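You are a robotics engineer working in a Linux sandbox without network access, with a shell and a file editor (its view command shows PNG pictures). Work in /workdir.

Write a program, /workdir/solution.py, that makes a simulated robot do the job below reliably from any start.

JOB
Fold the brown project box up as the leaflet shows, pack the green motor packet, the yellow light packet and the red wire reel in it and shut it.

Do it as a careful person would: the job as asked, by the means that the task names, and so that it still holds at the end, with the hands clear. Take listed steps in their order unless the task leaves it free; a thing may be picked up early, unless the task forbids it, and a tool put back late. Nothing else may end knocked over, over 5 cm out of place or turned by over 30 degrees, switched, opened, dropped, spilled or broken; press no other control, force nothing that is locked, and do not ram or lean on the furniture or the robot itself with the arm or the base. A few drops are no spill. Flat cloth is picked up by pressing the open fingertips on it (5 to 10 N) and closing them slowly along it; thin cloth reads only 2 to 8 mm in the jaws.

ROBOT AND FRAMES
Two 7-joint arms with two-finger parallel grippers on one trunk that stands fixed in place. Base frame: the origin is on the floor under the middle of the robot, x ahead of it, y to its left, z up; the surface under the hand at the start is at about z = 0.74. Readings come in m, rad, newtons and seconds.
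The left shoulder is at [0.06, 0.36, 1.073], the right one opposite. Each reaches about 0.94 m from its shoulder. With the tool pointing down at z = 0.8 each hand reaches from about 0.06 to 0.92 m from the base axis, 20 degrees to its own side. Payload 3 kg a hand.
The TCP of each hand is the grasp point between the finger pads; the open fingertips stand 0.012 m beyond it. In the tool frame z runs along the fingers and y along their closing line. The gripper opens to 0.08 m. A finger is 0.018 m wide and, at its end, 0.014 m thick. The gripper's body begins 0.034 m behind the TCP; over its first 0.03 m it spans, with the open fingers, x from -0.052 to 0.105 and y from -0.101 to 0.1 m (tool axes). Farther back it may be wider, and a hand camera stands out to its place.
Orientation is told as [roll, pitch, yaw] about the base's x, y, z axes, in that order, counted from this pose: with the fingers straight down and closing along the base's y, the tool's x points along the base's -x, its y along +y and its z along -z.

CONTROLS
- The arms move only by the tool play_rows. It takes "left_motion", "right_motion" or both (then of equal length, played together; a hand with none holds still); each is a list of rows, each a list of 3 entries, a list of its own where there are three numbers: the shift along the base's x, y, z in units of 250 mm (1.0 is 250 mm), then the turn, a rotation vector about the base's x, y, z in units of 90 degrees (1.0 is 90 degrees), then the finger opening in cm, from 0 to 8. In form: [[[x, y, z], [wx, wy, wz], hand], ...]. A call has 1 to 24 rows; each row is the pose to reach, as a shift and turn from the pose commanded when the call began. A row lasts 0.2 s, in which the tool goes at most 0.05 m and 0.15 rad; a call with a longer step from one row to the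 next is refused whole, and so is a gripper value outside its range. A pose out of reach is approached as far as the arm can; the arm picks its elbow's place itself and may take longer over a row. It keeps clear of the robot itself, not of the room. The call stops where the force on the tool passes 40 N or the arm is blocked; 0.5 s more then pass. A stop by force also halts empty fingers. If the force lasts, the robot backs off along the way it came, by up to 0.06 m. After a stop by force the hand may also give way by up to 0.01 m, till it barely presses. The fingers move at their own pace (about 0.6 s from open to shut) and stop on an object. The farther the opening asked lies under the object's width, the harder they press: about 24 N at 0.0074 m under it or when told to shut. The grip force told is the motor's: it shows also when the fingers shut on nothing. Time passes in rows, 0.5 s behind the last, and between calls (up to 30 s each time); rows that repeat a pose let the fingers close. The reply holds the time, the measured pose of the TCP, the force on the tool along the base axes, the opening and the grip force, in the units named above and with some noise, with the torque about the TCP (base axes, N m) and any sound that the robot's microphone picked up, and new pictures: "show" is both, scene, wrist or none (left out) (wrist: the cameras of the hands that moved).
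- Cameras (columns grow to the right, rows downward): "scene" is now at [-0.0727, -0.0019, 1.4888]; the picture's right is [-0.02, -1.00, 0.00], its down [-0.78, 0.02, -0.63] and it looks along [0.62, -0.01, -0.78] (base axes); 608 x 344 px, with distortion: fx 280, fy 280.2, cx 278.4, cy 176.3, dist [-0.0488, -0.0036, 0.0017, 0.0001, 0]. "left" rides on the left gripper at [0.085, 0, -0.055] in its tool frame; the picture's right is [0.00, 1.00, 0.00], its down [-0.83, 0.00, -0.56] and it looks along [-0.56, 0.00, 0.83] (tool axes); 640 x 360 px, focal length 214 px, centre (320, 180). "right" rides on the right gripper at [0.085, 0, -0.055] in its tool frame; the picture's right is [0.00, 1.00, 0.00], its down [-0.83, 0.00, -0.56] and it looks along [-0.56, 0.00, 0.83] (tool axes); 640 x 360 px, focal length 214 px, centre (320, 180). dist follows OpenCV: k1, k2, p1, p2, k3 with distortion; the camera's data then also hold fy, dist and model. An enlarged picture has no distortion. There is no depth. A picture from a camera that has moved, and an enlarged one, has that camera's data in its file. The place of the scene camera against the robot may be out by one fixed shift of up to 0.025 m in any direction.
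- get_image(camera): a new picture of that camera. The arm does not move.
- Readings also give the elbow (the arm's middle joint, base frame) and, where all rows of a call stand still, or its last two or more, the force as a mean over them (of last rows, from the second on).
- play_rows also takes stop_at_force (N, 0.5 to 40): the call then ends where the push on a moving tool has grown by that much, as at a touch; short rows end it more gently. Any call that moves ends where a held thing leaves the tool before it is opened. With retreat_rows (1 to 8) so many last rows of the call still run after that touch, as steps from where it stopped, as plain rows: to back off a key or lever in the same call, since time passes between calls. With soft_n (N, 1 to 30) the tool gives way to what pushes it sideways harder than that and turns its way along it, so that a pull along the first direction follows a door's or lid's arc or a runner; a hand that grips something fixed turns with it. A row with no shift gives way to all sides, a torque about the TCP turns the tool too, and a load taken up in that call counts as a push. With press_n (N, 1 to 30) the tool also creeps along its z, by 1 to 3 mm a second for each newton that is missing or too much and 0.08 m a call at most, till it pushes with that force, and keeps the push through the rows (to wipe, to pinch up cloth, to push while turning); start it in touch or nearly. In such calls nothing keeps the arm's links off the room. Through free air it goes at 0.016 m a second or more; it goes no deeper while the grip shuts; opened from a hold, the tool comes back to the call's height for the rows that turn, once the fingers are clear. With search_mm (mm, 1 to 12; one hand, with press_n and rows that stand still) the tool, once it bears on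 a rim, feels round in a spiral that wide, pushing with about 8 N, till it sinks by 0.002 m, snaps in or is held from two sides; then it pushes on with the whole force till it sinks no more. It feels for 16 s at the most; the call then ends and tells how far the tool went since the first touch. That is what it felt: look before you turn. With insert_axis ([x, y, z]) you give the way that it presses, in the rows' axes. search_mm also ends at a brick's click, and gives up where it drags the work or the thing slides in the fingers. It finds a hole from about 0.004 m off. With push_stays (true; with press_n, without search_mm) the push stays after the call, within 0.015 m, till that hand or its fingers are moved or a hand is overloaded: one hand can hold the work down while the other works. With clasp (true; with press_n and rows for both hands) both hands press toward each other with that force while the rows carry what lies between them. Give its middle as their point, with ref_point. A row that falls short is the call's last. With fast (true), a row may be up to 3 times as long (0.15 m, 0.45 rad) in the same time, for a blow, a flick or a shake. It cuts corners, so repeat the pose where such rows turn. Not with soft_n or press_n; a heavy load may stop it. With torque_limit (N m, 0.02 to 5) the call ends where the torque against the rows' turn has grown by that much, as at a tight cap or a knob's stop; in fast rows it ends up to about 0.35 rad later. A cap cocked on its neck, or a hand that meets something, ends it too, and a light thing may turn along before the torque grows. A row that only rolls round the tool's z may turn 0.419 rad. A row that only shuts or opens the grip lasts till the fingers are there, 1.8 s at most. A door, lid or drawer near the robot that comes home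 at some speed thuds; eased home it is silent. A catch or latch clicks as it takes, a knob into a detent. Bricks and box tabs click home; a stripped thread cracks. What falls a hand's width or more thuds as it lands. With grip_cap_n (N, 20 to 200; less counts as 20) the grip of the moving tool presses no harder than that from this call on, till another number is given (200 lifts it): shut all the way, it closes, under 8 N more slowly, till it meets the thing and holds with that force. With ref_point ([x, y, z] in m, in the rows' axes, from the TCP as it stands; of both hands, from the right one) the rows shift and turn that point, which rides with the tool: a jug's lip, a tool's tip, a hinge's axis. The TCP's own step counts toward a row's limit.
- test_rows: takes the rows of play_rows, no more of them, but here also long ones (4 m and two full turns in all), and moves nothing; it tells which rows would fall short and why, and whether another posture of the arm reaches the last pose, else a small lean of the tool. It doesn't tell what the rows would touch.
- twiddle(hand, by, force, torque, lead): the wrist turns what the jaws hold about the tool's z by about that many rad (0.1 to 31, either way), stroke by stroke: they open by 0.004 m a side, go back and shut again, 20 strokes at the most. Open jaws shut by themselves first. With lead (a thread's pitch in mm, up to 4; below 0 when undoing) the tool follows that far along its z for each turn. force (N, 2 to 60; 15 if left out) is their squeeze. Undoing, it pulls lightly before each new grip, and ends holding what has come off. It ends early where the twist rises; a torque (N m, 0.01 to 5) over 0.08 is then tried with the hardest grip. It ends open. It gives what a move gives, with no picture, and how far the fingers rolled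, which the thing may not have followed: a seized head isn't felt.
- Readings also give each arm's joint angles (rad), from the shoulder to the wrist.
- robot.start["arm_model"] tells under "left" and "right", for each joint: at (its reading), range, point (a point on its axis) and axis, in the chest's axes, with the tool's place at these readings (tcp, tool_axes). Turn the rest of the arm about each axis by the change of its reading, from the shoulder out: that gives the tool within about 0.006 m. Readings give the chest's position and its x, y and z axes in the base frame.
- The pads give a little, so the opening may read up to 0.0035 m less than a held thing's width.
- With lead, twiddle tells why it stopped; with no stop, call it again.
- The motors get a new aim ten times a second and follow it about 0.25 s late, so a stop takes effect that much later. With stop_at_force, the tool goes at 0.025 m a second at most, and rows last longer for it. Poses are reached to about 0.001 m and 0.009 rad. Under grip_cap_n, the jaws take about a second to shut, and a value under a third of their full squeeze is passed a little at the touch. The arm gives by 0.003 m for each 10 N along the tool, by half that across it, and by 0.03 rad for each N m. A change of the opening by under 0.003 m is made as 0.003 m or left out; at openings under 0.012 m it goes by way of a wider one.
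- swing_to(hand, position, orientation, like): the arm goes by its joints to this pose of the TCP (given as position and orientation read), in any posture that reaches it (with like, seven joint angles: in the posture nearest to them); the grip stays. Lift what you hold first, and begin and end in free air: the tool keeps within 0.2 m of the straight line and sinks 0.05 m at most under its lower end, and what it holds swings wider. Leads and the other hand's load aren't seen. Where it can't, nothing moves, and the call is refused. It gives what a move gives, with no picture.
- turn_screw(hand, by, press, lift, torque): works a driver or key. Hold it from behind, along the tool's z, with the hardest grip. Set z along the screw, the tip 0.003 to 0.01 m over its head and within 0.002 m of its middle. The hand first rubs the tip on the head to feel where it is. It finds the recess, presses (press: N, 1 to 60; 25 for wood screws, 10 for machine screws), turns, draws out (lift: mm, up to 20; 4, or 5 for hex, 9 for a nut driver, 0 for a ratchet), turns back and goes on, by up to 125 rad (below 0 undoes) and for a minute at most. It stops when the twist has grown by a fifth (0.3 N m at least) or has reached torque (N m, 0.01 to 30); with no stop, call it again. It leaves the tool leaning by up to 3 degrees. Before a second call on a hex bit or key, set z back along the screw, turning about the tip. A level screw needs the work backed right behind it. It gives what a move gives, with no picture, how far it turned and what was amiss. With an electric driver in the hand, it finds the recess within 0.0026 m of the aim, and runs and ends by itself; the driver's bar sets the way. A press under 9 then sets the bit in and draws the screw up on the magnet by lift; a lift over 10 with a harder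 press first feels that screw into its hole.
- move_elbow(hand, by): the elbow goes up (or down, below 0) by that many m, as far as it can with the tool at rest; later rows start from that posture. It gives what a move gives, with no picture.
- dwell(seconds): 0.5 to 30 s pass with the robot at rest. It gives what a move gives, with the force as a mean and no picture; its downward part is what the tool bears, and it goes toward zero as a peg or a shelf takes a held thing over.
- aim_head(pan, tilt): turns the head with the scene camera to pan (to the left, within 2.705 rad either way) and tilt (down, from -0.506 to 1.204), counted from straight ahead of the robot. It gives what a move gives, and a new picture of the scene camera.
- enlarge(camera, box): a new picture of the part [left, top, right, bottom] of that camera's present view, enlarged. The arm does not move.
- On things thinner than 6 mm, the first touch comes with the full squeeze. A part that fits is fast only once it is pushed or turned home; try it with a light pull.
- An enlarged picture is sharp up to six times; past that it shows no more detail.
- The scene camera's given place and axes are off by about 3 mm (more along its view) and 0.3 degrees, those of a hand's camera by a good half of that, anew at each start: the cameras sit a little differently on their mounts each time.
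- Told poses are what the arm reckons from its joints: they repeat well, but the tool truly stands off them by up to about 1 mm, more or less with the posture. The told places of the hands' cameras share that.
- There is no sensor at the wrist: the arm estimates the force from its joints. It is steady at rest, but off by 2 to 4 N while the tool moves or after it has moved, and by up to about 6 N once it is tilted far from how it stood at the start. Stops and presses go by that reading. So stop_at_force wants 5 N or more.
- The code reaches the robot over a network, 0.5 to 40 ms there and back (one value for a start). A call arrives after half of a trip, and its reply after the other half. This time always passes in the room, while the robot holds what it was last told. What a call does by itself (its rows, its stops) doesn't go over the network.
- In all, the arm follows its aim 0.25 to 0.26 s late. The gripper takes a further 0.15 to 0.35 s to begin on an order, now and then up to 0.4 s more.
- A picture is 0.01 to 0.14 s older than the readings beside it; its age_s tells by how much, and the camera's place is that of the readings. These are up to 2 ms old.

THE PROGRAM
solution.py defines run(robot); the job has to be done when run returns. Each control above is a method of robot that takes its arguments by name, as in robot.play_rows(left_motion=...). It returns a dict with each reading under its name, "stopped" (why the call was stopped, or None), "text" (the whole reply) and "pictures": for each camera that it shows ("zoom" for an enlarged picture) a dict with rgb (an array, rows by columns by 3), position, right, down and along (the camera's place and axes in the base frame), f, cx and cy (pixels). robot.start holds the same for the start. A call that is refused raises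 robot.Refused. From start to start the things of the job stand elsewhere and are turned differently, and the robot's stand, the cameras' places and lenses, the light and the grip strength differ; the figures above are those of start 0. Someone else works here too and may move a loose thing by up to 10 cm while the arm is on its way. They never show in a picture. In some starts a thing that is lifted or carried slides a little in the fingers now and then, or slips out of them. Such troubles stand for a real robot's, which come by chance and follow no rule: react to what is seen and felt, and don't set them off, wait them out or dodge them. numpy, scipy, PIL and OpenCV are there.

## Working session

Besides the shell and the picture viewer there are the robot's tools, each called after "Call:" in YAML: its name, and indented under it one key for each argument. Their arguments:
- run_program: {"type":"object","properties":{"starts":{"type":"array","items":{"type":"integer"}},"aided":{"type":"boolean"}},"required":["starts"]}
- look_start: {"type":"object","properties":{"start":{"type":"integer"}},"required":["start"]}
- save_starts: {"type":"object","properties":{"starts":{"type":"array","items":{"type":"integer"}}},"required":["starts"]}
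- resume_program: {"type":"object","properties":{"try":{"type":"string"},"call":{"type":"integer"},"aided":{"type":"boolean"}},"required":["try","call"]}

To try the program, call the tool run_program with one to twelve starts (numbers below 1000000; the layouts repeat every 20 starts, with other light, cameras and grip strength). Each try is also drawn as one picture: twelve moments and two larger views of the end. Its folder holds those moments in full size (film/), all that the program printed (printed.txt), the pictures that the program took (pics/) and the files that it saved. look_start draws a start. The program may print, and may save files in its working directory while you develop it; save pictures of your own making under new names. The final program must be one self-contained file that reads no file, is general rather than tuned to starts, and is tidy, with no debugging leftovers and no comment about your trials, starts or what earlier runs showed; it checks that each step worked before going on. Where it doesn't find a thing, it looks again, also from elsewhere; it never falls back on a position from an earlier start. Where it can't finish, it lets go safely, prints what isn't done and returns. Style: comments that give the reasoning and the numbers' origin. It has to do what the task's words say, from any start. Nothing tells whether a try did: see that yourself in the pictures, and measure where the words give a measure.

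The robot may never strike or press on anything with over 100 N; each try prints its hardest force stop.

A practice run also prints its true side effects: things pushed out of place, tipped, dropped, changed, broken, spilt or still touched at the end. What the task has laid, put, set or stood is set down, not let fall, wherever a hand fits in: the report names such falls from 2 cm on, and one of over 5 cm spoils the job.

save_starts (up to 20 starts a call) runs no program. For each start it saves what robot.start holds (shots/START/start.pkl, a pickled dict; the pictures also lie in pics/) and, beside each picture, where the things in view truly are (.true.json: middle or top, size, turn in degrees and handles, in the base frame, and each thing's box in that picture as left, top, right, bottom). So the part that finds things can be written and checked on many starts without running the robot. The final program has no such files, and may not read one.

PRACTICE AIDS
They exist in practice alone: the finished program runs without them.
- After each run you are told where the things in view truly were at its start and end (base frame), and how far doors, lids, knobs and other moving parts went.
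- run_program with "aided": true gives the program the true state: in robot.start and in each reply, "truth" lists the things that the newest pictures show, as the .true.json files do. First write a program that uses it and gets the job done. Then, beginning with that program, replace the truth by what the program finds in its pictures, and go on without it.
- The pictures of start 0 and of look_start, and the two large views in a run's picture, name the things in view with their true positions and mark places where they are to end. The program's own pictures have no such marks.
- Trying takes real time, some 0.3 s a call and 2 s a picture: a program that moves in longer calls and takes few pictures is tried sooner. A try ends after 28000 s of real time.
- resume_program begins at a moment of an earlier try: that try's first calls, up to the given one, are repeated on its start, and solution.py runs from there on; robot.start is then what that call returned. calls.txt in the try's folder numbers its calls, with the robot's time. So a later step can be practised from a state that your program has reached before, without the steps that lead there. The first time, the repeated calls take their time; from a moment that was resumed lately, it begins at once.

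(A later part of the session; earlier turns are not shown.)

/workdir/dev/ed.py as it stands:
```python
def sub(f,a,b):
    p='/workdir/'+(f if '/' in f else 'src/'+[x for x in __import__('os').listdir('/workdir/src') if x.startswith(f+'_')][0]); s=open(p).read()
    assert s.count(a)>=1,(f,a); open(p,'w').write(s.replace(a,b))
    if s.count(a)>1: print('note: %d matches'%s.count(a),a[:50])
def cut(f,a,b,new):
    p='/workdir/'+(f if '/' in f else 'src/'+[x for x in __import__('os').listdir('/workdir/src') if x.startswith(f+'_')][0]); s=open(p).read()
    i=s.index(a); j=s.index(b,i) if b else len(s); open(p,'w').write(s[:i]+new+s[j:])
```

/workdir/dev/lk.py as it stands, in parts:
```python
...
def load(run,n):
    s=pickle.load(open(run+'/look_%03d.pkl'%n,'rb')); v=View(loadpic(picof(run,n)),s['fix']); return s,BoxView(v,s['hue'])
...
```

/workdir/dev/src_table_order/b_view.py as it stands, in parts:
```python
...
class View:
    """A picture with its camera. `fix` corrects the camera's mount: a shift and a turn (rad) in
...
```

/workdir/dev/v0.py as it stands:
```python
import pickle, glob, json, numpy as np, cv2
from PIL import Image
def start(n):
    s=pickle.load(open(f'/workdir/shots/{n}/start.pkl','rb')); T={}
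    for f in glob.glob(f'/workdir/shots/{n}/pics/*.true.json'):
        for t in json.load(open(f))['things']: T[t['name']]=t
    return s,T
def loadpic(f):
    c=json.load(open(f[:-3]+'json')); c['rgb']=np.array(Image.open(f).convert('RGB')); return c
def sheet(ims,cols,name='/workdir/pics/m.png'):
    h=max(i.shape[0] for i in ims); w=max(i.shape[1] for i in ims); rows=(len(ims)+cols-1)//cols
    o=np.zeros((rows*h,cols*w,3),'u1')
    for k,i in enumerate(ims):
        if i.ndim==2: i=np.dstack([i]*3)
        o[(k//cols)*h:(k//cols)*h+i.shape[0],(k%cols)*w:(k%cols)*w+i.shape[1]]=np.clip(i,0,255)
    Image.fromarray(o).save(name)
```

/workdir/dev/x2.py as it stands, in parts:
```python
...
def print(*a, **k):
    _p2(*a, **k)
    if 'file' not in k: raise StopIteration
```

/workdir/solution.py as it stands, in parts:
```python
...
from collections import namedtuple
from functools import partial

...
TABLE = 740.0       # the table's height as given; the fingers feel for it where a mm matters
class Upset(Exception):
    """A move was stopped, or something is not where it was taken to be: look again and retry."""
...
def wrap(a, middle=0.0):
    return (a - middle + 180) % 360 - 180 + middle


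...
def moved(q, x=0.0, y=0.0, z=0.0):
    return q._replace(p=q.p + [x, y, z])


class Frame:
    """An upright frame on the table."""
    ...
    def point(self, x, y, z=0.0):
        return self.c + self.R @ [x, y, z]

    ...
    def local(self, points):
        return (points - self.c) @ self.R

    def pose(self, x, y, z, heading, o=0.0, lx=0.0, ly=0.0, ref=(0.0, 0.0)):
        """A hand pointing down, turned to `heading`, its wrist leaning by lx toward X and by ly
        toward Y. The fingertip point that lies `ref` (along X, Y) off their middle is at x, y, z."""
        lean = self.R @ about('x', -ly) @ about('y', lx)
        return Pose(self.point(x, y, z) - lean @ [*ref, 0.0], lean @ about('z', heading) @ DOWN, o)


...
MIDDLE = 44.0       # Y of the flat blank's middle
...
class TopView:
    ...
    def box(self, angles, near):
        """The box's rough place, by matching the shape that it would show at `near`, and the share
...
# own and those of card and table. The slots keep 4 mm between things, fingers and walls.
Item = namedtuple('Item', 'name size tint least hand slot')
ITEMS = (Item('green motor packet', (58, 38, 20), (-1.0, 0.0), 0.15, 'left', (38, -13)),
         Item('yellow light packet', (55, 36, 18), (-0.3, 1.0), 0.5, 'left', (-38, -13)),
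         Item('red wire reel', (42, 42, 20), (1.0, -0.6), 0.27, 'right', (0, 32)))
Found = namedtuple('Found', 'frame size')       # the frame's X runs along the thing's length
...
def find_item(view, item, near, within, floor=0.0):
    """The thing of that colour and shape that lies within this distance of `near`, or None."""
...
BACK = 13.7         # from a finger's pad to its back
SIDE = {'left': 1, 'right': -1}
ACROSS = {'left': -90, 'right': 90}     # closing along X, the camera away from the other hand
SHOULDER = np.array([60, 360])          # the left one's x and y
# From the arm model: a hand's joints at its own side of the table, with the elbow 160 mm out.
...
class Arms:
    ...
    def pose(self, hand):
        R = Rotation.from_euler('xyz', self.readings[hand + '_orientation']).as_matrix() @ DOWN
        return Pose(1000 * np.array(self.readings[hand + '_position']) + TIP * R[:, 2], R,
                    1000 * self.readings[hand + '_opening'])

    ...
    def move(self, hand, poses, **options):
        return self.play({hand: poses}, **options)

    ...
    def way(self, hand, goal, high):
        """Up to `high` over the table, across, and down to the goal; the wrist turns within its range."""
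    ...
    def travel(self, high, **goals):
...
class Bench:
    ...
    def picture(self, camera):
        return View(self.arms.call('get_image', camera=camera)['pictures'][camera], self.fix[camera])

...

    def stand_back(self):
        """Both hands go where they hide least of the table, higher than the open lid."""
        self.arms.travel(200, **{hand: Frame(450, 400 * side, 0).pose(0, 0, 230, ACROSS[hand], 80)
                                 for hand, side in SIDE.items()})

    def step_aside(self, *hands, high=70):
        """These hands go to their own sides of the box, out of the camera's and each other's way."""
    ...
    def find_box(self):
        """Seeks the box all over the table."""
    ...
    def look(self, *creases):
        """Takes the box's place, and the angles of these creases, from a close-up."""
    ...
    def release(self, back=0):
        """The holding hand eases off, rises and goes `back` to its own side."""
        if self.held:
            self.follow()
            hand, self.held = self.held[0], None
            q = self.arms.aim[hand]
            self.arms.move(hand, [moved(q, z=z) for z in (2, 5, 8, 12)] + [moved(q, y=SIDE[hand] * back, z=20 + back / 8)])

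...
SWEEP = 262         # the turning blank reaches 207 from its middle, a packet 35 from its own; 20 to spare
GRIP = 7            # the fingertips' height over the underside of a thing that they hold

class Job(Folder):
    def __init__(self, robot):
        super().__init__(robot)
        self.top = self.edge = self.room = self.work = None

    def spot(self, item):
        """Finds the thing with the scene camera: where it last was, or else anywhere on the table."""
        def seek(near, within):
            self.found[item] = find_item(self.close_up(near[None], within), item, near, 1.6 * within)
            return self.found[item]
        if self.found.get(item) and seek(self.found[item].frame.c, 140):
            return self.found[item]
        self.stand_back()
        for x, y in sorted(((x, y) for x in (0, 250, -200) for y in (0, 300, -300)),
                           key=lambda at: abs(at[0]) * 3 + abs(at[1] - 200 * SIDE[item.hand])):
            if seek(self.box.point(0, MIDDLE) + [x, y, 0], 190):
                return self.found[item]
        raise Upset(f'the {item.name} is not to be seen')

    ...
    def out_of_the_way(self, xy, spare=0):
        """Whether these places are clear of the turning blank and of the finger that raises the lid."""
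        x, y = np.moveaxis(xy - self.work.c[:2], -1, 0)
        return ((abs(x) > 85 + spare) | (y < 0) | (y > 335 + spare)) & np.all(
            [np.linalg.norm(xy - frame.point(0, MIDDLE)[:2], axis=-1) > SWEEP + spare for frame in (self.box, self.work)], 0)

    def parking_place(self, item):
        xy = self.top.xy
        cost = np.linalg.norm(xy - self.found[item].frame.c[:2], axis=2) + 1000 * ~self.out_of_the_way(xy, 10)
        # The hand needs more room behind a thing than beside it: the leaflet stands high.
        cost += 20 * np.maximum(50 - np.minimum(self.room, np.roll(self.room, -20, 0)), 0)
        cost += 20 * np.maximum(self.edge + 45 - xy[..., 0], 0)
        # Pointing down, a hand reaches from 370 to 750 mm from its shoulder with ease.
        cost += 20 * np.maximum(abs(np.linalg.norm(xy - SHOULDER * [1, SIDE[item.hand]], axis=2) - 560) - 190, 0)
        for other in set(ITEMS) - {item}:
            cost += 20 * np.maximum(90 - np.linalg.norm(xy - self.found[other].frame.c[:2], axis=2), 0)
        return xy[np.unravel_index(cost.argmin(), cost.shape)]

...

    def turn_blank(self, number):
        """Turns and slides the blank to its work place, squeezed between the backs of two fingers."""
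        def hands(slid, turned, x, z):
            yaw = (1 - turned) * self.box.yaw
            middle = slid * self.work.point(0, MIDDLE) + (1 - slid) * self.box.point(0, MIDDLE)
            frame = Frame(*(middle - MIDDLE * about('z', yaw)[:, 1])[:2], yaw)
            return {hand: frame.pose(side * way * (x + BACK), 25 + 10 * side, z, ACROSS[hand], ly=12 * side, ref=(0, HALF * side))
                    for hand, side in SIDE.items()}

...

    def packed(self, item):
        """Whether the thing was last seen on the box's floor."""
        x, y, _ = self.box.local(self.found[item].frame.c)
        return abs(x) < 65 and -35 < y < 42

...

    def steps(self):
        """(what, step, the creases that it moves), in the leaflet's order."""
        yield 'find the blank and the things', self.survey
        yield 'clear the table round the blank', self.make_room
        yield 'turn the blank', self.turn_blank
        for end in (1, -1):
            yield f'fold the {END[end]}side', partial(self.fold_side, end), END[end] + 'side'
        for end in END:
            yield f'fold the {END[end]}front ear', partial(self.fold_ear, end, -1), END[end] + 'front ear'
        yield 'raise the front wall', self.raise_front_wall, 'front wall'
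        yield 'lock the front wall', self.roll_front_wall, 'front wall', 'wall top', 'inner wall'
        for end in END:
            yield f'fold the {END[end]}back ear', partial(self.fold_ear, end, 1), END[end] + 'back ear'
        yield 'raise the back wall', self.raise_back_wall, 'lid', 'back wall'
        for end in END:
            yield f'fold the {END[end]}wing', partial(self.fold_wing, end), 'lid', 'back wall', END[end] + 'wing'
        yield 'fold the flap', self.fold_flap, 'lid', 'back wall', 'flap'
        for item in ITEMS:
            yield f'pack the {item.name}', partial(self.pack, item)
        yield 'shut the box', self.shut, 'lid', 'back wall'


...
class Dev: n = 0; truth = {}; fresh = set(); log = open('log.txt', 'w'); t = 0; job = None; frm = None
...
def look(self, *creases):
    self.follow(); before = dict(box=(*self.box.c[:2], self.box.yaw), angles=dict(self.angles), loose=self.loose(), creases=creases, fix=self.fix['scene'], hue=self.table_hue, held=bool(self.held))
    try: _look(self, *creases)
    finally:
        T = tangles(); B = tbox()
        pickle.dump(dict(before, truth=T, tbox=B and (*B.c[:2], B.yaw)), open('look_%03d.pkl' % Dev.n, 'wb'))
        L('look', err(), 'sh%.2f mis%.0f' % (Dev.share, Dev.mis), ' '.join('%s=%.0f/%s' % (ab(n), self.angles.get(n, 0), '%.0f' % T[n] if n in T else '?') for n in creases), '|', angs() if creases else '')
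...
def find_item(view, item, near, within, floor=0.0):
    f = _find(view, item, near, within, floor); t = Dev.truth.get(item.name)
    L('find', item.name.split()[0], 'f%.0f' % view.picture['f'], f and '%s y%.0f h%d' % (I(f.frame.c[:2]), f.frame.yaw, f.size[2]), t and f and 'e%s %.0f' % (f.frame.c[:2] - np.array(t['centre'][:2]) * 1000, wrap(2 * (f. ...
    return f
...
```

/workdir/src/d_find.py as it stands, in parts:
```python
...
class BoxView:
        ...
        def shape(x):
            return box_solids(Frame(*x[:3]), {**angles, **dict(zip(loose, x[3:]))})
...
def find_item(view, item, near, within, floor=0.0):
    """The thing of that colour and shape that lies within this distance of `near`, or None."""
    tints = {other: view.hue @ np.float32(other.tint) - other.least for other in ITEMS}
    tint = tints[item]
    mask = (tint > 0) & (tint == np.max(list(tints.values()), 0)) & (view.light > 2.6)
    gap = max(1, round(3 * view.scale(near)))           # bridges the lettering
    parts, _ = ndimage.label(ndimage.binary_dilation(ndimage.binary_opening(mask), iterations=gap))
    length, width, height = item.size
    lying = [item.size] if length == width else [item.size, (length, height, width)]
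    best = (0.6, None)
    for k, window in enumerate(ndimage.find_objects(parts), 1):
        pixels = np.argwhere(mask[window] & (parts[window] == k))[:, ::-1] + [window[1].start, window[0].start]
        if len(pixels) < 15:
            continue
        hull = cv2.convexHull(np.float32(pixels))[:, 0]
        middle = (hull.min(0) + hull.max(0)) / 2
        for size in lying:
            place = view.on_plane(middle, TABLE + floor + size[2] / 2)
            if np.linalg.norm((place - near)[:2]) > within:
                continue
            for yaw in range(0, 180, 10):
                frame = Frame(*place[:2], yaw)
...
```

```bash
cd /workdir; cp -r src dev/src_070; cat > /tmp/e.py <<'EOF'
exec(open('/workdir/dev/ed.py').read())
sub('f','''    def stand_back(self):
        """Both hands go where they hide least of the table, higher than the open lid."""
        self.arms.travel(200, **{hand: Frame(450, 400 * side, 0).pose(0, 0, 230, ACROSS[hand], 80)
                                 for hand, side in SIDE.items()})
''','''    def stand_back(self, *hands):
        """These hands, or both, go where they hide least of the table, higher than the open lid."""
        self.arms.travel(200, **{hand: Frame(450, 400 * SIDE[hand], 0).pose(0, 0, 230, ACROSS[hand], 80)
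                                 for hand in hands or SIDE})
''')
sub('d',"Item = namedtuple('Item', 'name size tint least hand slot')","Item = namedtuple('Item', 'name size tint least slot')")
sub('d',"0.15, 'left', (38, -13))","0.15, (37, -13))")
sub('d',"0.5, 'left', (-38, -13))","0.5, (-37, -13))")
sub('d',"0.27, 'right', (0, 32))","0.27, (0, 32))")
sub('e',"SIDE = {'left': 1, 'right': -1}\n","SIDE = {'left': 1, 'right': -1}\nOTHER = {'left': 'right', 'right': 'left'}\n")
sub('h',"GRIP = 7   ","GRIP = 4   ")
sub('h','''        self.top = self.edge = self.room = self.work = None
''','''        self.top = self.edge = self.room = self.work = None
        self.load = None                # (hand, its pose where it took what it holds)

    def floor(self, point):
        """The height of what a thing lies on there: the box's floor or the table."""
        return 3.0 * np.all(abs(self.box.local(point)[:2]) < [89, 56])
''')
sub('h',"item, near, 1.6 * within)","item, near, 1.6 * within, self.floor(near))")
sub('h','''        for x, y in sorted(((x, y) for x in (0, 250, -200) for y in (0, 300, -300)),
                           key=lambda at: abs(at[0]) * 3 + abs(at[1] - 200 * SIDE[item.hand])):
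''','''        for x, y in ((x, y) for x in (0, 250, -200) for y in (300, -300, 0)):
''')
cut('h','    def parking_place','    def turn_blank','''    def free_place(self, item, hand, near, allowed):
        """The allowed place on the table nearest to `near` where that hand can set the thing down."""
        xy = self.top.xy
        cost = np.linalg.norm(xy - near[:2], axis=2) + 1000 * ~allowed
        # The hand needs more room behind a thing than beside it: the leaflet stands high.
        cost += 20 * np.maximum(50 - np.minimum(self.room, np.roll(self.room, -20, 0)), 0)
        cost += 20 * np.maximum(self.edge + 45 - xy[..., 0], 0)
        # Pointing down, a hand reaches from 370 to 750 mm from its shoulder with ease.
        cost += 20 * np.maximum(abs(np.linalg.norm(xy - SHOULDER * [1, SIDE[hand]], axis=2) - 560) - 190, 0)
        for other in set(ITEMS) - {item}:
            cost += 20 * np.maximum(90 - np.linalg.norm(xy - self.found[other].frame.c[:2], axis=2), 0)
        return xy[np.unravel_index(cost.argmin(), cost.shape)]

    def lower(self, hand, q):
        """Goes straight down onto q, feeling its way. Returns by how much it was stopped short."""
        height = self.arms.aim[hand].p[2] - q.p[2]
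        touched = self.arms.move(hand, [moved(q, z=z) for z in np.linspace(height, 0, 2 + int(height / 5))[1:]], stop_at_force=8)
        return self.arms.pose(hand).p[2] - q.p[2] if touched else 0

    def grip(self, item, hand, number):
        """Takes the thing across its width, low down: it may slide by 10 mm and still be held."""
        found = self.spot(item)
        self.stand_back(OTHER[hand])

        def over(z):
            # Of the two ways round, the one is taken that has the camera away from the other hand.
            turn = wrap(2 * found.frame.yaw, ACROSS[hand]) / 2 if found.size[0] > found.size[1] else ACROSS[hand]
            floor = self.floor(found.frame.c)
            return Frame(*found.frame.c[:2], turn).pose(0, 0, floor + z, 0, found.size[1] + (9 if floor else 22 - 4 * number))
        # Someone may move the thing while the hand is on its way, so it looks till nothing has changed.
        for _ in range(4):
            self.arms.travel(70, **{hand: over(62)})
            seen, before = find_item(self.picture(hand), item, found.frame.c, 150, self.floor(found.frame.c)), found
            if not seen:
                self.stand_back(hand)
            found = self.found[item] = seen or self.spot(item)
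            if seen and np.linalg.norm(found.frame.c - before.frame.c) < 12:
                break
        self.arms.move(hand, [over(55)] + [over(found.size[2] + 8)] * (not self.floor(found.frame.c)))
        if self.lower(hand, over(GRIP)) > 4:
            raise Upset(f'the fingers came down on the {item.name}')
        for _ in range(2):
            self.arms.move(hand, [self.arms.aim[hand]._replace(o=0)])
        if not -6 < self.arms.pose(hand).o - found.size[1] < 4:
            raise Upset(f'the fingers missed the {item.name}')
        self.load = hand, self.arms.aim[hand]

    def carry(self, q, high):
        """Takes the load to q, with the fingertips `high` over the table, sets it down and lets go."""
        hand = self.load[0]
        self.arms.travel(high, **{hand: moved(q, z=TABLE + high - q.p[2])})
        # A thing that has slid touches early, but by less than the fingers' hold on it.
        if self.lower(hand, moved(q, z=-0.5)) > 16:
            raise Upset('something is in the way')
        self.load, q = None, self.arms.aim[hand]._replace(o=self.arms.pose(hand).o + 7)
        self.arms.move(hand, [q])
        self.arms.move(hand, [q] + [moved(q, z=z) for z in (5, 20, 55)])

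    def let_go(self):
        """What a hand still holds is first put back where it was taken."""
        if self.load and self.arms.pose(self.load[0]).o > 10:
            with suppress(Upset):
                self.carry(self.load[1], OVER_WALL)
        self.load = None
        super().let_go()

    def shift(self, item, hand, place, heading, high):
        self.carry(Frame(*place, 0).pose(0, 0, GRIP, heading), high)
        self.found[item] = self.found[item]._replace(frame=Frame(*place, heading))

    def make_room(self, number):
        for item in ITEMS:
            if not self.out_of_the_way(self.spot(item).frame.c[:2]):
                hand = 'left' if self.found[item].frame.c[1] > self.box.point(0, MIDDLE)[1] else 'right'
                self.grip(item, hand, number)
                place = self.free_place(item, hand, self.found[item].frame.c, self.out_of_the_way(self.top.xy, 10))
                self.shift(item, hand, place, ACROSS[hand] / 2, 38)
        self.stand_back()
        return all(self.out_of_the_way(self.spot(item).frame.c[:2]) for item in ITEMS)

''')
cut('h','    def packed','    def steps','''    def in_front(self, xy, spare=0):
        """Whether these places lie before the front wall, with room for the right hand's fingers."""
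        return (xy - self.box.c[:2]) @ self.box.R[:2, 1] < -95 - spare

    def bring_round(self, number):
        """Once the lid is up it bars the left hand's way, so all things go to the right one's side."""
        self.release()
        for item in ITEMS:
            if not self.in_front(self.spot(item).frame.c[:2]):
                self.grip(item, 'left', number)
                place = self.free_place(item, 'left', self.box.point(item.slot[0], -120), self.in_front(self.top.xy, 20))
                self.shift(item, 'left', place, ACROSS['left'], OVER_WALL)
        self.step_aside(*SIDE)
        return all(self.in_front(self.spot(item).frame.c[:2]) for item in ITEMS)

    def pack(self, item, number):
        self.release()
        self.step_aside('right')
        self.look()
        self.grip(item, 'right', number)
        self.look()
        q = self.box.pose(*item.slot, 3 + GRIP, ACROSS['right'])
        self.carry(q, OVER_WALL)
        self.found[item] = find_item(self.picture('right'), item, q.p, 150, 3) or self.found[item]
        return np.linalg.norm((self.found[item].frame.c - q.p)[:2]) < 10

''')
sub('h',"GRIP = 4   ","OVER_WALL = 64      # the walls are 46 high, and a thing may have slid 14 below the fingertips\nGRIP = 4   ")
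sub('h',"""        yield 'raise the back wall'""","""        yield 'bring the things round to the front', self.bring_round
        yield 'raise the back wall'""")
sub('a',"from functools import partial","from contextlib import suppress\nfrom functools import partial")
EOF
python3 /tmp/e.py
cat > dev/x3.py <<'EOF'
_th = thaw
def thaw(j, s):
    _th(j, s); Dev.n = 297
    for h in SIDE: j.arms.aim[h] = j.arms.pose(h)
    j.arms.aim['left'] = j.arms.aim['left']._replace(o=0)
    j.let_go(); j.find_box(); j.look()
    j.found[ITEMS[0]] = None
EOF
dev/build from=070_start19:pack_the_green until=yellow v=1 extra=x3.py; sed -i "s/'pack_the_green'/'pack the green'/" solution.py; grep -n "^UNTIL" solution.py; grep -o "'pack.the.green')\]" solution.py
```

```text
/workdir/runs/070_start19/state_274_pack_the_green_motor_packet.b64
1478 lines
1354:UNTIL='yellow'
'pack the green')]
```

Call:
resume_program:
  try: "070_start19"
  call: 297
  aided: true

```text
start 19: the program ran to its end; ended at 642 s after 30 calls; force stops 0; side effects: green motor packet was let fall 4 cm into its place; picture: runs/071_start19/film.png
truly, at the start (base frame, m): brown project box middle [0.478, 0.084, 0.741], turned 110.0 degrees; green motor packet middle [0.38, 0.276, 0.75], turned 41.0 degrees; brown project box inside top [0.476, 0.083, 0.743], turned 110.0 degrees; yellow light packet middle [0.567, 0.345, 0.749], turned -97.0 degrees; red wire reel middle [0.452, -0.148, 0.75], turned 160.0 degrees; brown project box left side middle [0.515, -0.02, 0.741], turned to 0.0 degrees (shut 90.0, open 0.0); brown project box left back ear middle [0.442, -0.046, 0.741], turned to 0.0 degrees (shut 90.0, open 0.0); brown project box left front ear middle [0.59, 0.007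, 0.741], turned to -0.0 degrees (shut 90.0, open 0.0); brown project box left lid wing middle [0.366, -0.062, 0.741], turned to 0.0 degrees (shut 90.0, open 0.0); brown project box back wall middle [0.404, 0.058, 0.741], turned to -0.0 degrees (shut 90.0, open 0.0); brown project box front wall middle [0.551, 0.11, 0.741], turned to -0.0 degrees (shut 90.0, open 0.0); brown project box lid middle [0.335, 0.033, 0.741], turned to -0.0 degrees (shut 90.0, open 0.0); brown project box wall top middle [0.575, 0.119, 0.741], turned to -0.0 degrees (shut 90.0, open 0.0); brown project box inner wall middle [0.598, 0.127, 0.741], turned to -0.0 degrees (shut 90.0, open 0.0); brown project box lid flap middle [0.27, 0.01, 0.741], turned to 0.0 degrees (shut 90.0, open 0.0); box leaflet middle [0.781, 0.015, 0.873], turned -104.0 degrees
truly, at the end (base frame, m): brown project box middle [0.446, -0.141, 0.741], turned 3.0 degrees; green motor packet middle [0.485, -0.15, 0.753], turned -87.0 degrees; brown project box inside top [0.446, -0.139, 0.743], turned 3.0 degrees; yellow light packet middle [0.567, 0.345, 0.749], turned -97.0 degrees; red wire reel middle [0.517, -0.356, 0.75], turned 115.0 degrees; rover battery middle [0.366, 0.627, 0.755], turned -90.0 degrees; brass thumb nut middle [0.426, 0.62, 0.754], turned 90.0 degrees; brown project box lid flap middle [0.438, 0.005, 0.867], turned to 55.3 degrees (shut 90.0, open 0.0); brown project box left lid wing middle [0.356, -0.036, 0.821], turned to 91.3 degrees (shut 90.0, open 0.0); deck spacer middle [0.486, 0.67, 0.766], turned 90.0 degrees; brass thumb nut middle [0.426, 0.67, 0.754], turned 90.0 degrees; brown project box lid middle [0.44, -0.02, 0.81], turned to 14.2 degrees (shut 90.0, open 0.0); rover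 parts board middle [0.421, 0.695, 0.752], turned -90.0 degrees; rover battery middle [0.366, 0.695, 0.755], turned -90.0 degrees; rover deck middle [0.606, 0.706, 0.763], turned 0.0 degrees; brown project box left back ear middle [0.379, -0.091, 0.762], turned to 89.8 degrees (shut 90.0, open 0.0)
truly, parts that move: brown project box left side turns from 90 (shut) to 0 (open) degrees: 0 at the start, 0 to 91.7 on the way, 91.6 at the end; brown project box left back ear turns from 90 (shut) to 0 (open) degrees: 0 at the start, 0 to 90 on the way, 89.8 at the end; brown project box left front ear turns from 90 (shut) to 0 (open) degrees: -0 at the start, -0 to -0 on the way, -0 at the end; brown project box left lid wing turns from 90 (shut) to 0 (open) degrees: 0 at the start, -0.1 to 155 on the way, 91.3 at the end; brown project box back wall turns from 90 (shut) to 0 (open) degrees: -0 at the start, -0 to 67.2 on the way, 39 at the end; brown project box front wall turns from 90 (shut) to 0 (open) degrees: -0 at the start, -0 to 90.6 on the way, 89.4 at the end; brown project box lid turns from 90 (shut) to 0 (open) degrees: -0 at the start, -0 to 21.8 on the way, 14.2 at the end; brown project box wall top turns from 90 (shut) to 0 (open) degrees: -0 at the start, -0 to 94.2 on the way, 94.2 at the end
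While trying to pack the green motor packet: the right hand fell short of its aim.
While trying to pack the green motor packet: the right hand fell short of its aim.
While trying to pack the green motor packet: the left hand fell short of its aim.
While trying to pack the green motor packet: the left hand fell short of its aim.
Not done: pack the green motor packet; pack the yellow light packet; pack the red wire reel; shut the box.
The hands could not stand back: the left hand fell short of its aim.
```

```bash
cd /workdir; W=260 dev/lg 071 19 '.' | sed 's/WT94.*//' | head -60
```

```text
#298 t608 MOVED green motor packet [0.431, 0.346, 0.75] [0.485, -0.15, 0.753]
#298 t608     l 38,-13,109 o49 F1,-2,-2 r -29,-245,99 o80 F0,1,1 
#299 t610     l 38,-13,109 o49 F1,-2,-1 r -29,-244,110 o80 F0,2,0 
#300 t614     l 32,540,230 o80 F-1,-2,-2 r -10,-258,230 o80 F2,1,1 
#303 t614 look box 446,-141 y3.0 e[0.2 0.1] -0.0 sh0.95 mis0  | 
#303 t614 == pack the green motor packet l[-54,-29,50,153,29,51,-117] e49,237,1375 r[-124,40,118,151,-42,58,-64] e24,-543,1341
#304 t617     l 32,540,230 o80 F1,-1,0 r -29,-245,100 o80 F1,0,0 
#305 t617 look box 446,-141 y3.0 e[0.2 0.2] -0.0 sh0.95 mis0  | 
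#306 t619     l 32,540,229 o80 F0,-3,0 r -10,-259,230 o80 F-2,-1,0 
#307 t619 find green f828 233,373 y91 h20 e[-251.8  523.3] -2 z13 t0
#308 t620     l 32,540,229 o80 F0,-3,0 r -10,-259,230 o80 F-2,-1,0 
#309 t626 TEXT right hand out of reach, approached as far as the arm can: row 21 (row 21: the arm would meet the other arm; short by 0.02 m and 0.0 rad)
#309 t626     l 32,541,229 o80 F0,-1,0 r -174,469,81 o60 F2,1,2 
#309 t626 SHORT l 32,541,229 o80 F0,-1,0 r -174,469,81 o60 F2,1,2 lag ['15,-55,19'] l[-54,-29,50,153,29,50,-117] e48,237,1375 r[30,68,63,85,-64,67,13] e289,-142,1155
#309 t626 TEST every row is in reach
#310 t626 ! pack the green motor packet: the right hand fell short of its aim.
#311 t628     l 33,540,239 o80 F0,-1,-2 r -173,469,81 o60 F2,2,2 
#312 t630 TEXT right hand out of reach, approached as far as the arm can: row 5 (row 5: the arm would meet the other arm; short by 0.01 m and 0.0 rad)
#312 t630     l 32,540,239 o80 F0,-1,-1 r -173,469,101 o72 F0,1,1 
#313 t631 TEXT right hand out of reach, approached as far as the arm can: row 1 (row 1: the arm would meet the other arm; short by 0.03 m and 0.0 rad)
#313 t631     l 32,540,239 o80 F0,-1,-1 r -173,469,101 o72 F0,1,1 
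#313 t631 SHORT l 32,540,239 o80 F0,-1,-1 r -173,469,101 o72 F0,1,1 lag ['0,0,9', '-201,718,-129'] l[-54,-30,48,152,28,52,-117] e43,234,1374 r[25,83,81,84,-82,82,17] e312,-154,1100
#313 t631 TEST every row is in reach
#314 t631 ! pack the green motor packet: the right hand fell short of its aim.
#315 t633     l 32,540,249 o80 F0,-1,-2 r -173,469,101 o72 F0,1,1 
#316 t634 TEXT right hand out of reach, approached as far as the arm can: row 4 (row 4: the arm would meet the other arm; short by 0.009 m and 0.0 rad)
#316 t634     l 32,540,249 o80 F0,-1,-2 r -173,469,102 o80 F0,2,1 
#317 t635 TEXT right hand out of reach, approached as far as the arm can: row 1 (row 1: the arm would meet the other arm; short by 0.03 m and 0.0 rad)
#317 t635     l 32,540,249 o80 F0,-1,-2 r -173,469,102 o80 F0,2,1 
#317 t635 SHORT l 32,540,249 o80 F0,-1,-2 r -173,469,102 o80 F0,2,1 lag ['0,0,19', '0,0,-8'] l[-48,-29,43,152,24,53,-114] e35,248,1379 r[25,83,81,84,-82,83,17] e312,-155,1101
#317 t635 TEST every row is in reach
#318 t635 ! pack the green motor packet: the left hand fell short of its aim.
#319 t636     l 32,541,259 o80 F0,0,-2 r -173,469,102 o80 F0,2,1 
#320 t638 TEXT right hand out of reach, approached as far as the arm can: row 3 (row 3: the arm would meet the other arm; short by 0.003 m and 0.0 rad)
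#320 t638     l 32,541,259 o80 F0,0,-2 r -173,469,102 o80 F0,2,1 
#321 t638 TEXT right hand out of reach, approached as far as the arm can: row 1 (row 1: the arm would meet the other arm; short by 0.029 m and 0.0 rad)
#321 t638     l 32,541,259 o80 F0,0,-2 r -173,469,102 o80 F0,2,1 
#321 t638 SHORT l 32,541,259 o80 F0,0,-2 r -173,469,102 o80 F0,2,1 lag ['0,1,29', '0,0,-10'] l[-48,-30,42,151,24,55,-114] e30,245,1377 r[25,83,81,84,-82,83,17] e312,-155,1101
#321 t638 TEST every row is in reach
#322 t638 ! pack the green motor packet: the left hand fell short of its aim.
#322 t638 PRINT Not done: pack the green motor packet; pack the yellow light packet; pack the red wire reel; shut the box.
#323 t640     l 32,541,270 o80 F0,-1,-2 r -173,469,102 o80 F0,2,1 
#324 t641 TEXT right hand out of reach, approached as far as the arm can: row 3 (row 3: the arm would meet the other arm; short by 0.003 m and 0.0 rad)
#324 t641     l 32,541,269 o80 F0,-1,-2 r -173,469,102 o80 F0,2,1 
#325 t642 TEXT right hand out of reach, approached as far as the arm can: row 1 (row 1: the arm would meet the other arm; short by 0.029 m and 0.0 rad)
#325 t642     l 32,541,270 o80 F0,-1,-2 r -173,469,102 o80 F0,2,1 
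#325 t642 SHORT l 32,541,270 o80 F0,-1,-2 r -173,469,102 o80 F0,2,1 lag ['0,1,40', '0,0,-10'] l[-47,-31,41,150,24,56,-114] e26,243,1376 r[25,83,81,84,-82,83,17] e312,-155,1101
#325 t642 TEST every row is in reach
#326 t642 PRINT The hands could not stand back: the left hand fell short of its aim.
#327 t642 FINAL box 446,-141 y3.0 e[0.2 0.2] -0.0 
```

View /workdir/runs/071_start19/film.png

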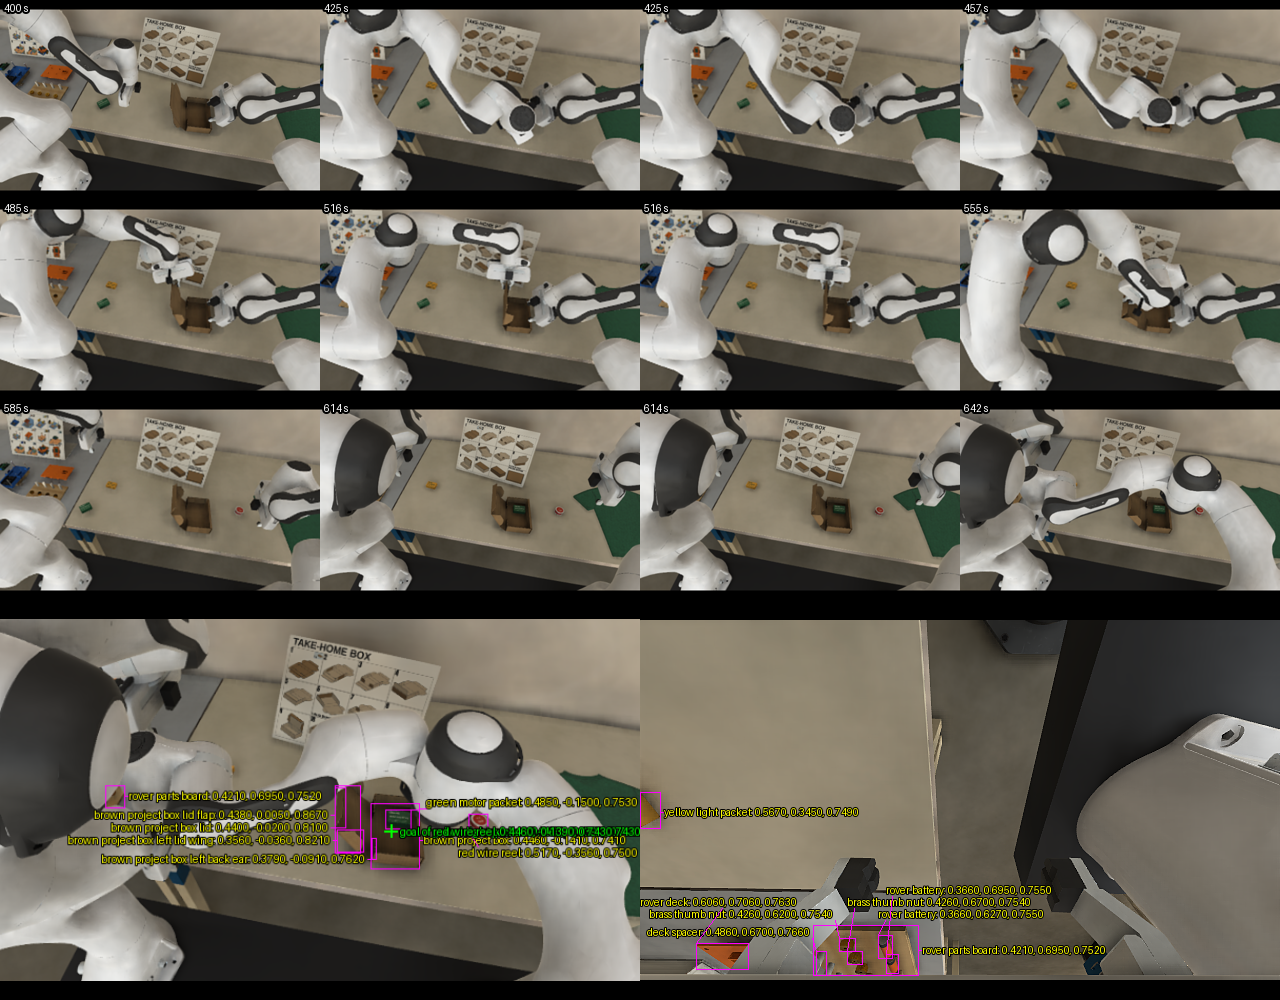

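```bash
cd /workdir; ls runs/071_start19/pics | head -20; cat dev/mont.py; ls dev/v*.py dev/q*.py; head -30 dev/v4.py
```

```text
350_scene.json
350_scene.png
351_zoom.json
351_zoom.png
352_zoom.json
352_zoom.png
354_zoom.json
354_zoom.png
356_zoom.json
356_zoom.png
376_zoom.json
376_zoom.png
import sys, glob, os
from PIL import Image, ImageDraw
# usage: mont.py run_number cols [scale] names...   (names may be globs; default: all pngs saved by program)
run=sorted(glob.glob(f'/workdir/runs/{int(sys.argv[1]):03d}_*'))[-1]
cols=int(sys.argv[2]); sc=float(sys.argv[3])
fs=[]
for n in sys.argv[4:] or ['*']:
    fs+=[f for f in sorted(glob.glob(f'{run}/{n}.png')) if not f.endswith('film.png')]
ims=[Image.open(f).convert('RGB') for f in fs]
W,H=int(ims[0].size[0]*sc),int(ims[0].size[1]*sc)
rows=(len(ims)+cols-1)//cols
o=Image.new('RGB',(cols*W,rows*H))
for i,(m,f) in enumerate(zip(ims,fs)):
    m=m.resize((W,H),Image.LANCZOS).point(lambda v:int(255*(v/255)**0.8)); ImageDraw.Draw(m).text((4,4),os.path.basename(f)[:-4],fill=(255,255,0))
    o.paste(m,((i%cols)*W,(i//cols)*H))
o.save('/workdir/pics/m.png'); print(run,len(ims),o.size)
dev/q1.py
dev/q2.py
dev/q3.py
dev/q4.py
dev/q5.py
dev/q6.py
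dev/q7.py
dev/q8.py
dev/q9.py
dev/v0.py
dev/v1.py
dev/v2.py
dev/v3.py
dev/v4.py
exec(open('/workdir/dev/v0.py').read())
import time
for f in('a_base','b_view','c_model','d_find'): exec(open(f'/workdir/src/{f}.py').read())
np.set_printoptions(precision=1,suppress=True,linewidth=200)
TH=np.array([.115,.153])
v=View(loadpic('/workdir/runs/025_start0/pics/025_zoom.png'),np.zeros(6))
x,ok=align([(v,v.brown,lambda x:np.r_[x[3]*v.axes[:,2],0,0,0])],lambda x:box_solids(Frame(*x[:3]),{}),[529,-45,0,0],[30,30,10,20],[25,15,8,4,3]); print(x,ok); fix=v.fix
TR={'near side':90,'far side':90,'near front ear':90,'far front ear':90,'front wall':90,'wall top':88,'inner wall':91}
T2={**TR,'near back ear':90,'far back ear':90}
for f,A in [('036_start0/pics/081',{'near side':75,'far side':76,'near front ear':96,'far front ear':96,'front wall':47,'wall top':9,'near back ear':-10,'far back ear':-10}),('048_start0/pics/143',T2),('048_start0/pics/156',{**T2,'near wing':79}),
  ('051_start0/pics/216',{**T2,'near wing':79,'far wing':75,'back wall':46,'lid':17,'flap':96}),('053_start0/pics/189',{**T2,'near wing':93,'far wing':97}),('059_start0/pics/232',{**T2,'near wing':93,'far wing':97,'back wall':87,'lid':96,'flap':83})]:
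    v=View(loadpic('runs/%s_zoom.png'%f),fix); B=BoxView(v,TH); t=time.time()
    F,sh=B.place(Frame(529,-45,0),A,[k for k in A if k not in TR or '036' in f],(25,15,8,4,3)); t1=time.time()-t
    print(f,F.c,'%.1f'%F.yaw,'share %.2f misfit %.0f %.0f t %.1f'%(sh,B.misfit(F,A),B.misfit(F,A,3),t1)); t=time.time()
    print('   ',' '.join('%s %g/%g'%(''.join(w[0] for w in k.split()),B.crease(F,A,k),A.get(k,0)) for k in PANELS if k!='floor' and 'tab' not in k),'t %.1f'%(time.time()-t))
```

```bash
cd /workdir; python3 dev/mont.py 71 2 0.9 pics/350_scene pics/356_zoom; cat dev/v0.py | head -30; cat > dev/h1.py <<'EOF'
# hues of the items over all saved starts (scene and hand pictures)
import pickle,json,glob,numpy as np
for f in('a_base','b_view','c_model','d_find'): exec(open(f'/workdir/src/{f}.py').read())
np.set_printoptions(precision=2,suppress=True,linewidth=200)
H={i.name:[] for i in ITEMS}; O={}
for d in sorted(glob.glob('/workdir/shots/*')):
    S=pickle.load(open(d+'/start.pkl','rb'))
    for cam,p in S['pictures'].items():
        v=View(p,np.zeros(6)); tf=glob.glob(d+'/pics/*%s.true.json'%cam)
        if not tf: continue
        T=json.load(open(tf[0])); T=T if isinstance(T,list) else T.get('things',T)
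        for t in T:
            O.setdefault(t['name'],[]).append(t.get('centre',t.get('top')))
            if t['name'] in H:
                it=[i for i in ITEMS if i.name==t['name']][0]; l,tp,r,b=[int(x) for x in t['box']]
                h=v.hue[max(tp,0):b+1,max(l,0):r+1].reshape(-1,2); m=h@np.float32(it.tint)>it.least
                if m.sum()>25: H[t['name']].append(np.median(h[m],0))
for n,h in H.items(): h=np.array(h); print(n,len(h),h.min(0),h.mean(0),h.max(0))
for n,c in O.items():
    if 'project box' not in n and c[0]: print(n,len(c),np.min(c,0),np.max(c,0))
EOF
python3 dev/h1.py
```

```text
/workdir/runs/071_start19 2 (1094, 309)
import pickle, glob, json, numpy as np, cv2
from PIL import Image
def start(n):
    s=pickle.load(open(f'/workdir/shots/{n}/start.pkl','rb')); T={}
    for f in glob.glob(f'/workdir/shots/{n}/pics/*.true.json'):
        for t in json.load(open(f))['things']: T[t['name']]=t
    return s,T
def loadpic(f):
    c=json.load(open(f[:-3]+'json')); c['rgb']=np.array(Image.open(f).convert('RGB')); return c
def sheet(ims,cols,name='/workdir/pics/m.png'):
    h=max(i.shape[0] for i in ims); w=max(i.shape[1] for i in ims); rows=(len(ims)+cols-1)//cols
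    o=np.zeros((rows*h,cols*w,3),'u1')
    for k,i in enumerate(ims):
        if i.ndim==2: i=np.dstack([i]*3)
        o[(k//cols)*h:(k//cols)*h+i.shape[0],(k%cols)*w:(k%cols)*w+i.shape[1]]=np.clip(i,0,255)
    Image.fromarray(o).save(name)Traceback (most recent call last):
  File "/workdir/dev/h1.py", line 15, in <module>
    it=[i for i in ITEMS if i.name==t['name']][0]; l,tp,r,b=[int(x) for x in t['box']]
                                                                             ~^^^^^^^
KeyError: 'box'
```

View /workdir/pics/m.png

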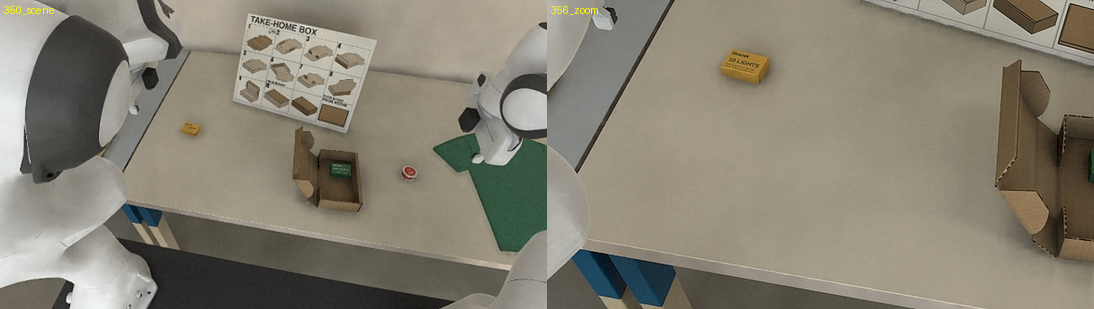

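```bash
cd /workdir; python3 -c "
import json,glob
f=glob.glob('shots/3/pics/*scene.true.json')[0]; T=json.load(open(f)); print([ (k,v) for k,v in T.items() if k!='things']); print([t for t in T['things'] if 'green' in t['name']])"; sed -i "s/t\['box'\]/[v for k,v in t.items() if 'box' in k or 'pic' in k][0]/" dev/h1.py; python3 dev/h1.py; python3 - <<'EOF'
exec(open('/workdir/dev/v0.py').read())
for f in('a_base','b_view'): exec(open(f'/workdir/src/{f}.py').read())
v=View(loadpic('/workdir/runs/071_start19/pics/350_scene.png'),np.zeros(6))
for n,(x,y) in dict(blue=(168,243),shirt=(560,220),green=(378,192)).items(): print(n,v.hue[y-1:y+2,x-1:x+2].mean((0,1)),v.light[y,x])
EOF
```

```text
[('time_s', 0.0)]
[{'name': 'green motor packet', 'centre': [0.608, 0.209, 0.75], 'size': [0.058, 0.038, 0.02], 'yaw': -26.0, 'tilt': 0, 'foot_top_z': [0.74, 0.76], 'box': [215, 141, 234, 159]}]
blue [-0.8163294 -0.3081359] 3.7917368
shirt [-0.5542083   0.32075828] 3.9448128
green [-0.45930916  0.3738587 ] 3.768922Traceback (most recent call last):
  File "/workdir/dev/h1.py", line 15, in <module>
    it=[i for i in ITEMS if i.name==t['name']][0]; l,tp,r,b=[int(x) for x in [v for k,v in t.items() if 'box' in k or 'pic' in k][0]]
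                                                                             ~~~~~~~~~~~~~~~~~~~~~~~~~~~~~~~~~~~~~~~~~~~~~~~~~~~~^^^
IndexError: list index out of range
```

```bash
cd /workdir; sed -i "s/if t\['name'\] in H:/if t['name'] in H and 'box' in t:/" dev/h1.py; python3 dev/h1.py
```

```text
green motor packet 43 [-0.53  0.25] [-0.41  0.34] [-0.32  0.46]
yellow light packet 56 [0.26 0.77] [0.32 0.92] [0.61 1.21]
red wire reel 41 [0.53 0.06] [0.79 0.15] [1.17 0.22]
green motor packet 60 [0.33 0.1  0.75] [0.74 0.37 0.75]
yellow light packet 60 [0.43 0.07 0.75] [0.78 0.34 0.75]
red wire reel 60 [ 0.34 -0.36  0.75] [ 0.59 -0.1   0.75]
deck spacer 45 [0.49 0.42 0.77] [0.64 0.62 0.77]
brass thumb nut 27 [0.43 0.42 0.75] [0.58 0.62 0.75]
rover battery 15 [0.42 0.43 0.76] [0.52 0.63 0.76]
box leaflet 21 [ 0.78 -0.19  0.87] [0.91 0.16 0.87]
```

```bash
cd /workdir; cat > /tmp/e.py <<'EOF'
exec(open('/workdir/dev/ed.py').read())
sub('d','''    mask = (tint > 0) & (tint == np.max(list(tints.values()), 0)) & (view.light > 2.6)
''','''    # Near black, hues are mere grain; and blue would pass for green.
    mask = (tint > 0) & (tint == np.max(list(tints.values()), 0)) & (view.light > 2.6) & (view.hue[..., 1] > -0.12)
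''')
sub('d','''        if len(pixels) < 15:
''','''        if len(pixels) < 15 or pixels.min() < 2 or (pixels + 2 >= mask.shape[::-1]).any():
''')
sub('h',"for y in (300, -300, 0)):","for y in (0, 300, -300)):")
sub('h',"# (hand, its pose where it took what it holds)","# (hand, the thing that it holds, its pose where it took it)")
sub('h',"self.load = hand, self.arms.aim[hand]","self.load = hand, item, self.arms.aim[hand]")
cut('h','    def carry','    def make_room','''    def carry(self, q, high):
        """Takes the load to q, with the fingertips `high` over the table, sets it down and lets go."""
        hand = self.load[0]
        self.arms.travel(high, **{hand: moved(q, z=TABLE + high - q.p[2])})
        # A thing that has slid touches early, but by less than the fingers' hold on it.
        if self.lower(hand, moved(q, z=-0.5)) > 16:
            raise Upset('something is in the way')
        self.unload()
        q = self.arms.aim[hand]._replace(o=self.arms.pose(hand).o + 7)
        self.arms.move(hand, [q])
        self.arms.move(hand, [q] + [moved(q, z=z) for z in (5, 20, 55)])

    def unload(self):
        """The thing is to be sought under the hand from now on."""
        (hand, item, _), self.load = self.load, None
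        self.found[item] = self.found[item]._replace(frame=Frame(*self.arms.pose(hand).p[:2], 0))

    def let_go(self):
        """What a hand still holds is first put back where it was taken."""
        if self.load and self.arms.pose(self.load[0]).o > 10:
            with suppress(Upset):
                self.carry(self.load[2], OVER_WALL)
        if self.load:
            self.unload()
        super().let_go()

''')
sub('h',"self.shift(item, hand, place, ACROSS[hand] / 2, 38)","self.carry(Frame(*place, 0).pose(0, 0, GRIP, ACROSS[hand] / 2), 38)")
sub('h',"self.shift(item, 'left', place, ACROSS['left'], OVER_WALL)","self.carry(Frame(*place, 0).pose(0, 0, GRIP, ACROSS['left']), OVER_WALL)")
cut('h','''        # Someone may move the thing''','''        self.arms.move(hand, [over(55)]''','''        # Someone may move the thing while the hand is on its way, so it looks till nothing has changed.
        for _ in range(4):
            if np.linalg.norm(found.frame.c[:2] - SHOULDER * [1, SIDE[hand]]) > 820:
                raise Upset(f'the {item.name} is out of reach')
            self.arms.travel(70, **{hand: over(62)})
            seen, before = find_item(self.picture(hand), item, found.frame.c, 150, self.floor(found.frame.c)), found
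            if not seen:
                self.stand_back(hand)
            found = self.found[item] = seen or self.spot(item)
            if seen and np.linalg.norm(found.frame.c - before.frame.c) < 12:
                break
        else:
            raise Upset(f'the hand does not see the {item.name}')
''')
EOF
python3 /tmp/e.py
cat > dev/x3.py <<'EOF'
_th = thaw
def thaw(j, s):
    _th(j, s); Dev.n = 296
    for h in SIDE: j.arms.aim[h] = j.arms.pose(h)
    q = j.arms.aim['left'] = j.arms.aim['left']._replace(o=0)
    try: j.arms.move('left', [moved(q, x=-10, z=-105)])
    except Upset: pass
    j.load = ('left', ITEMS[0], None); j.unload()
    j.let_go(); j.find_box(); j.look()
EOF
dev/build "from=070_start19:pack the green" until=yellow v=1 extra=x3.py
```

```text
/workdir/runs/070_start19/state_274_pack_the_green_motor_packet.b64
1488 lines
```

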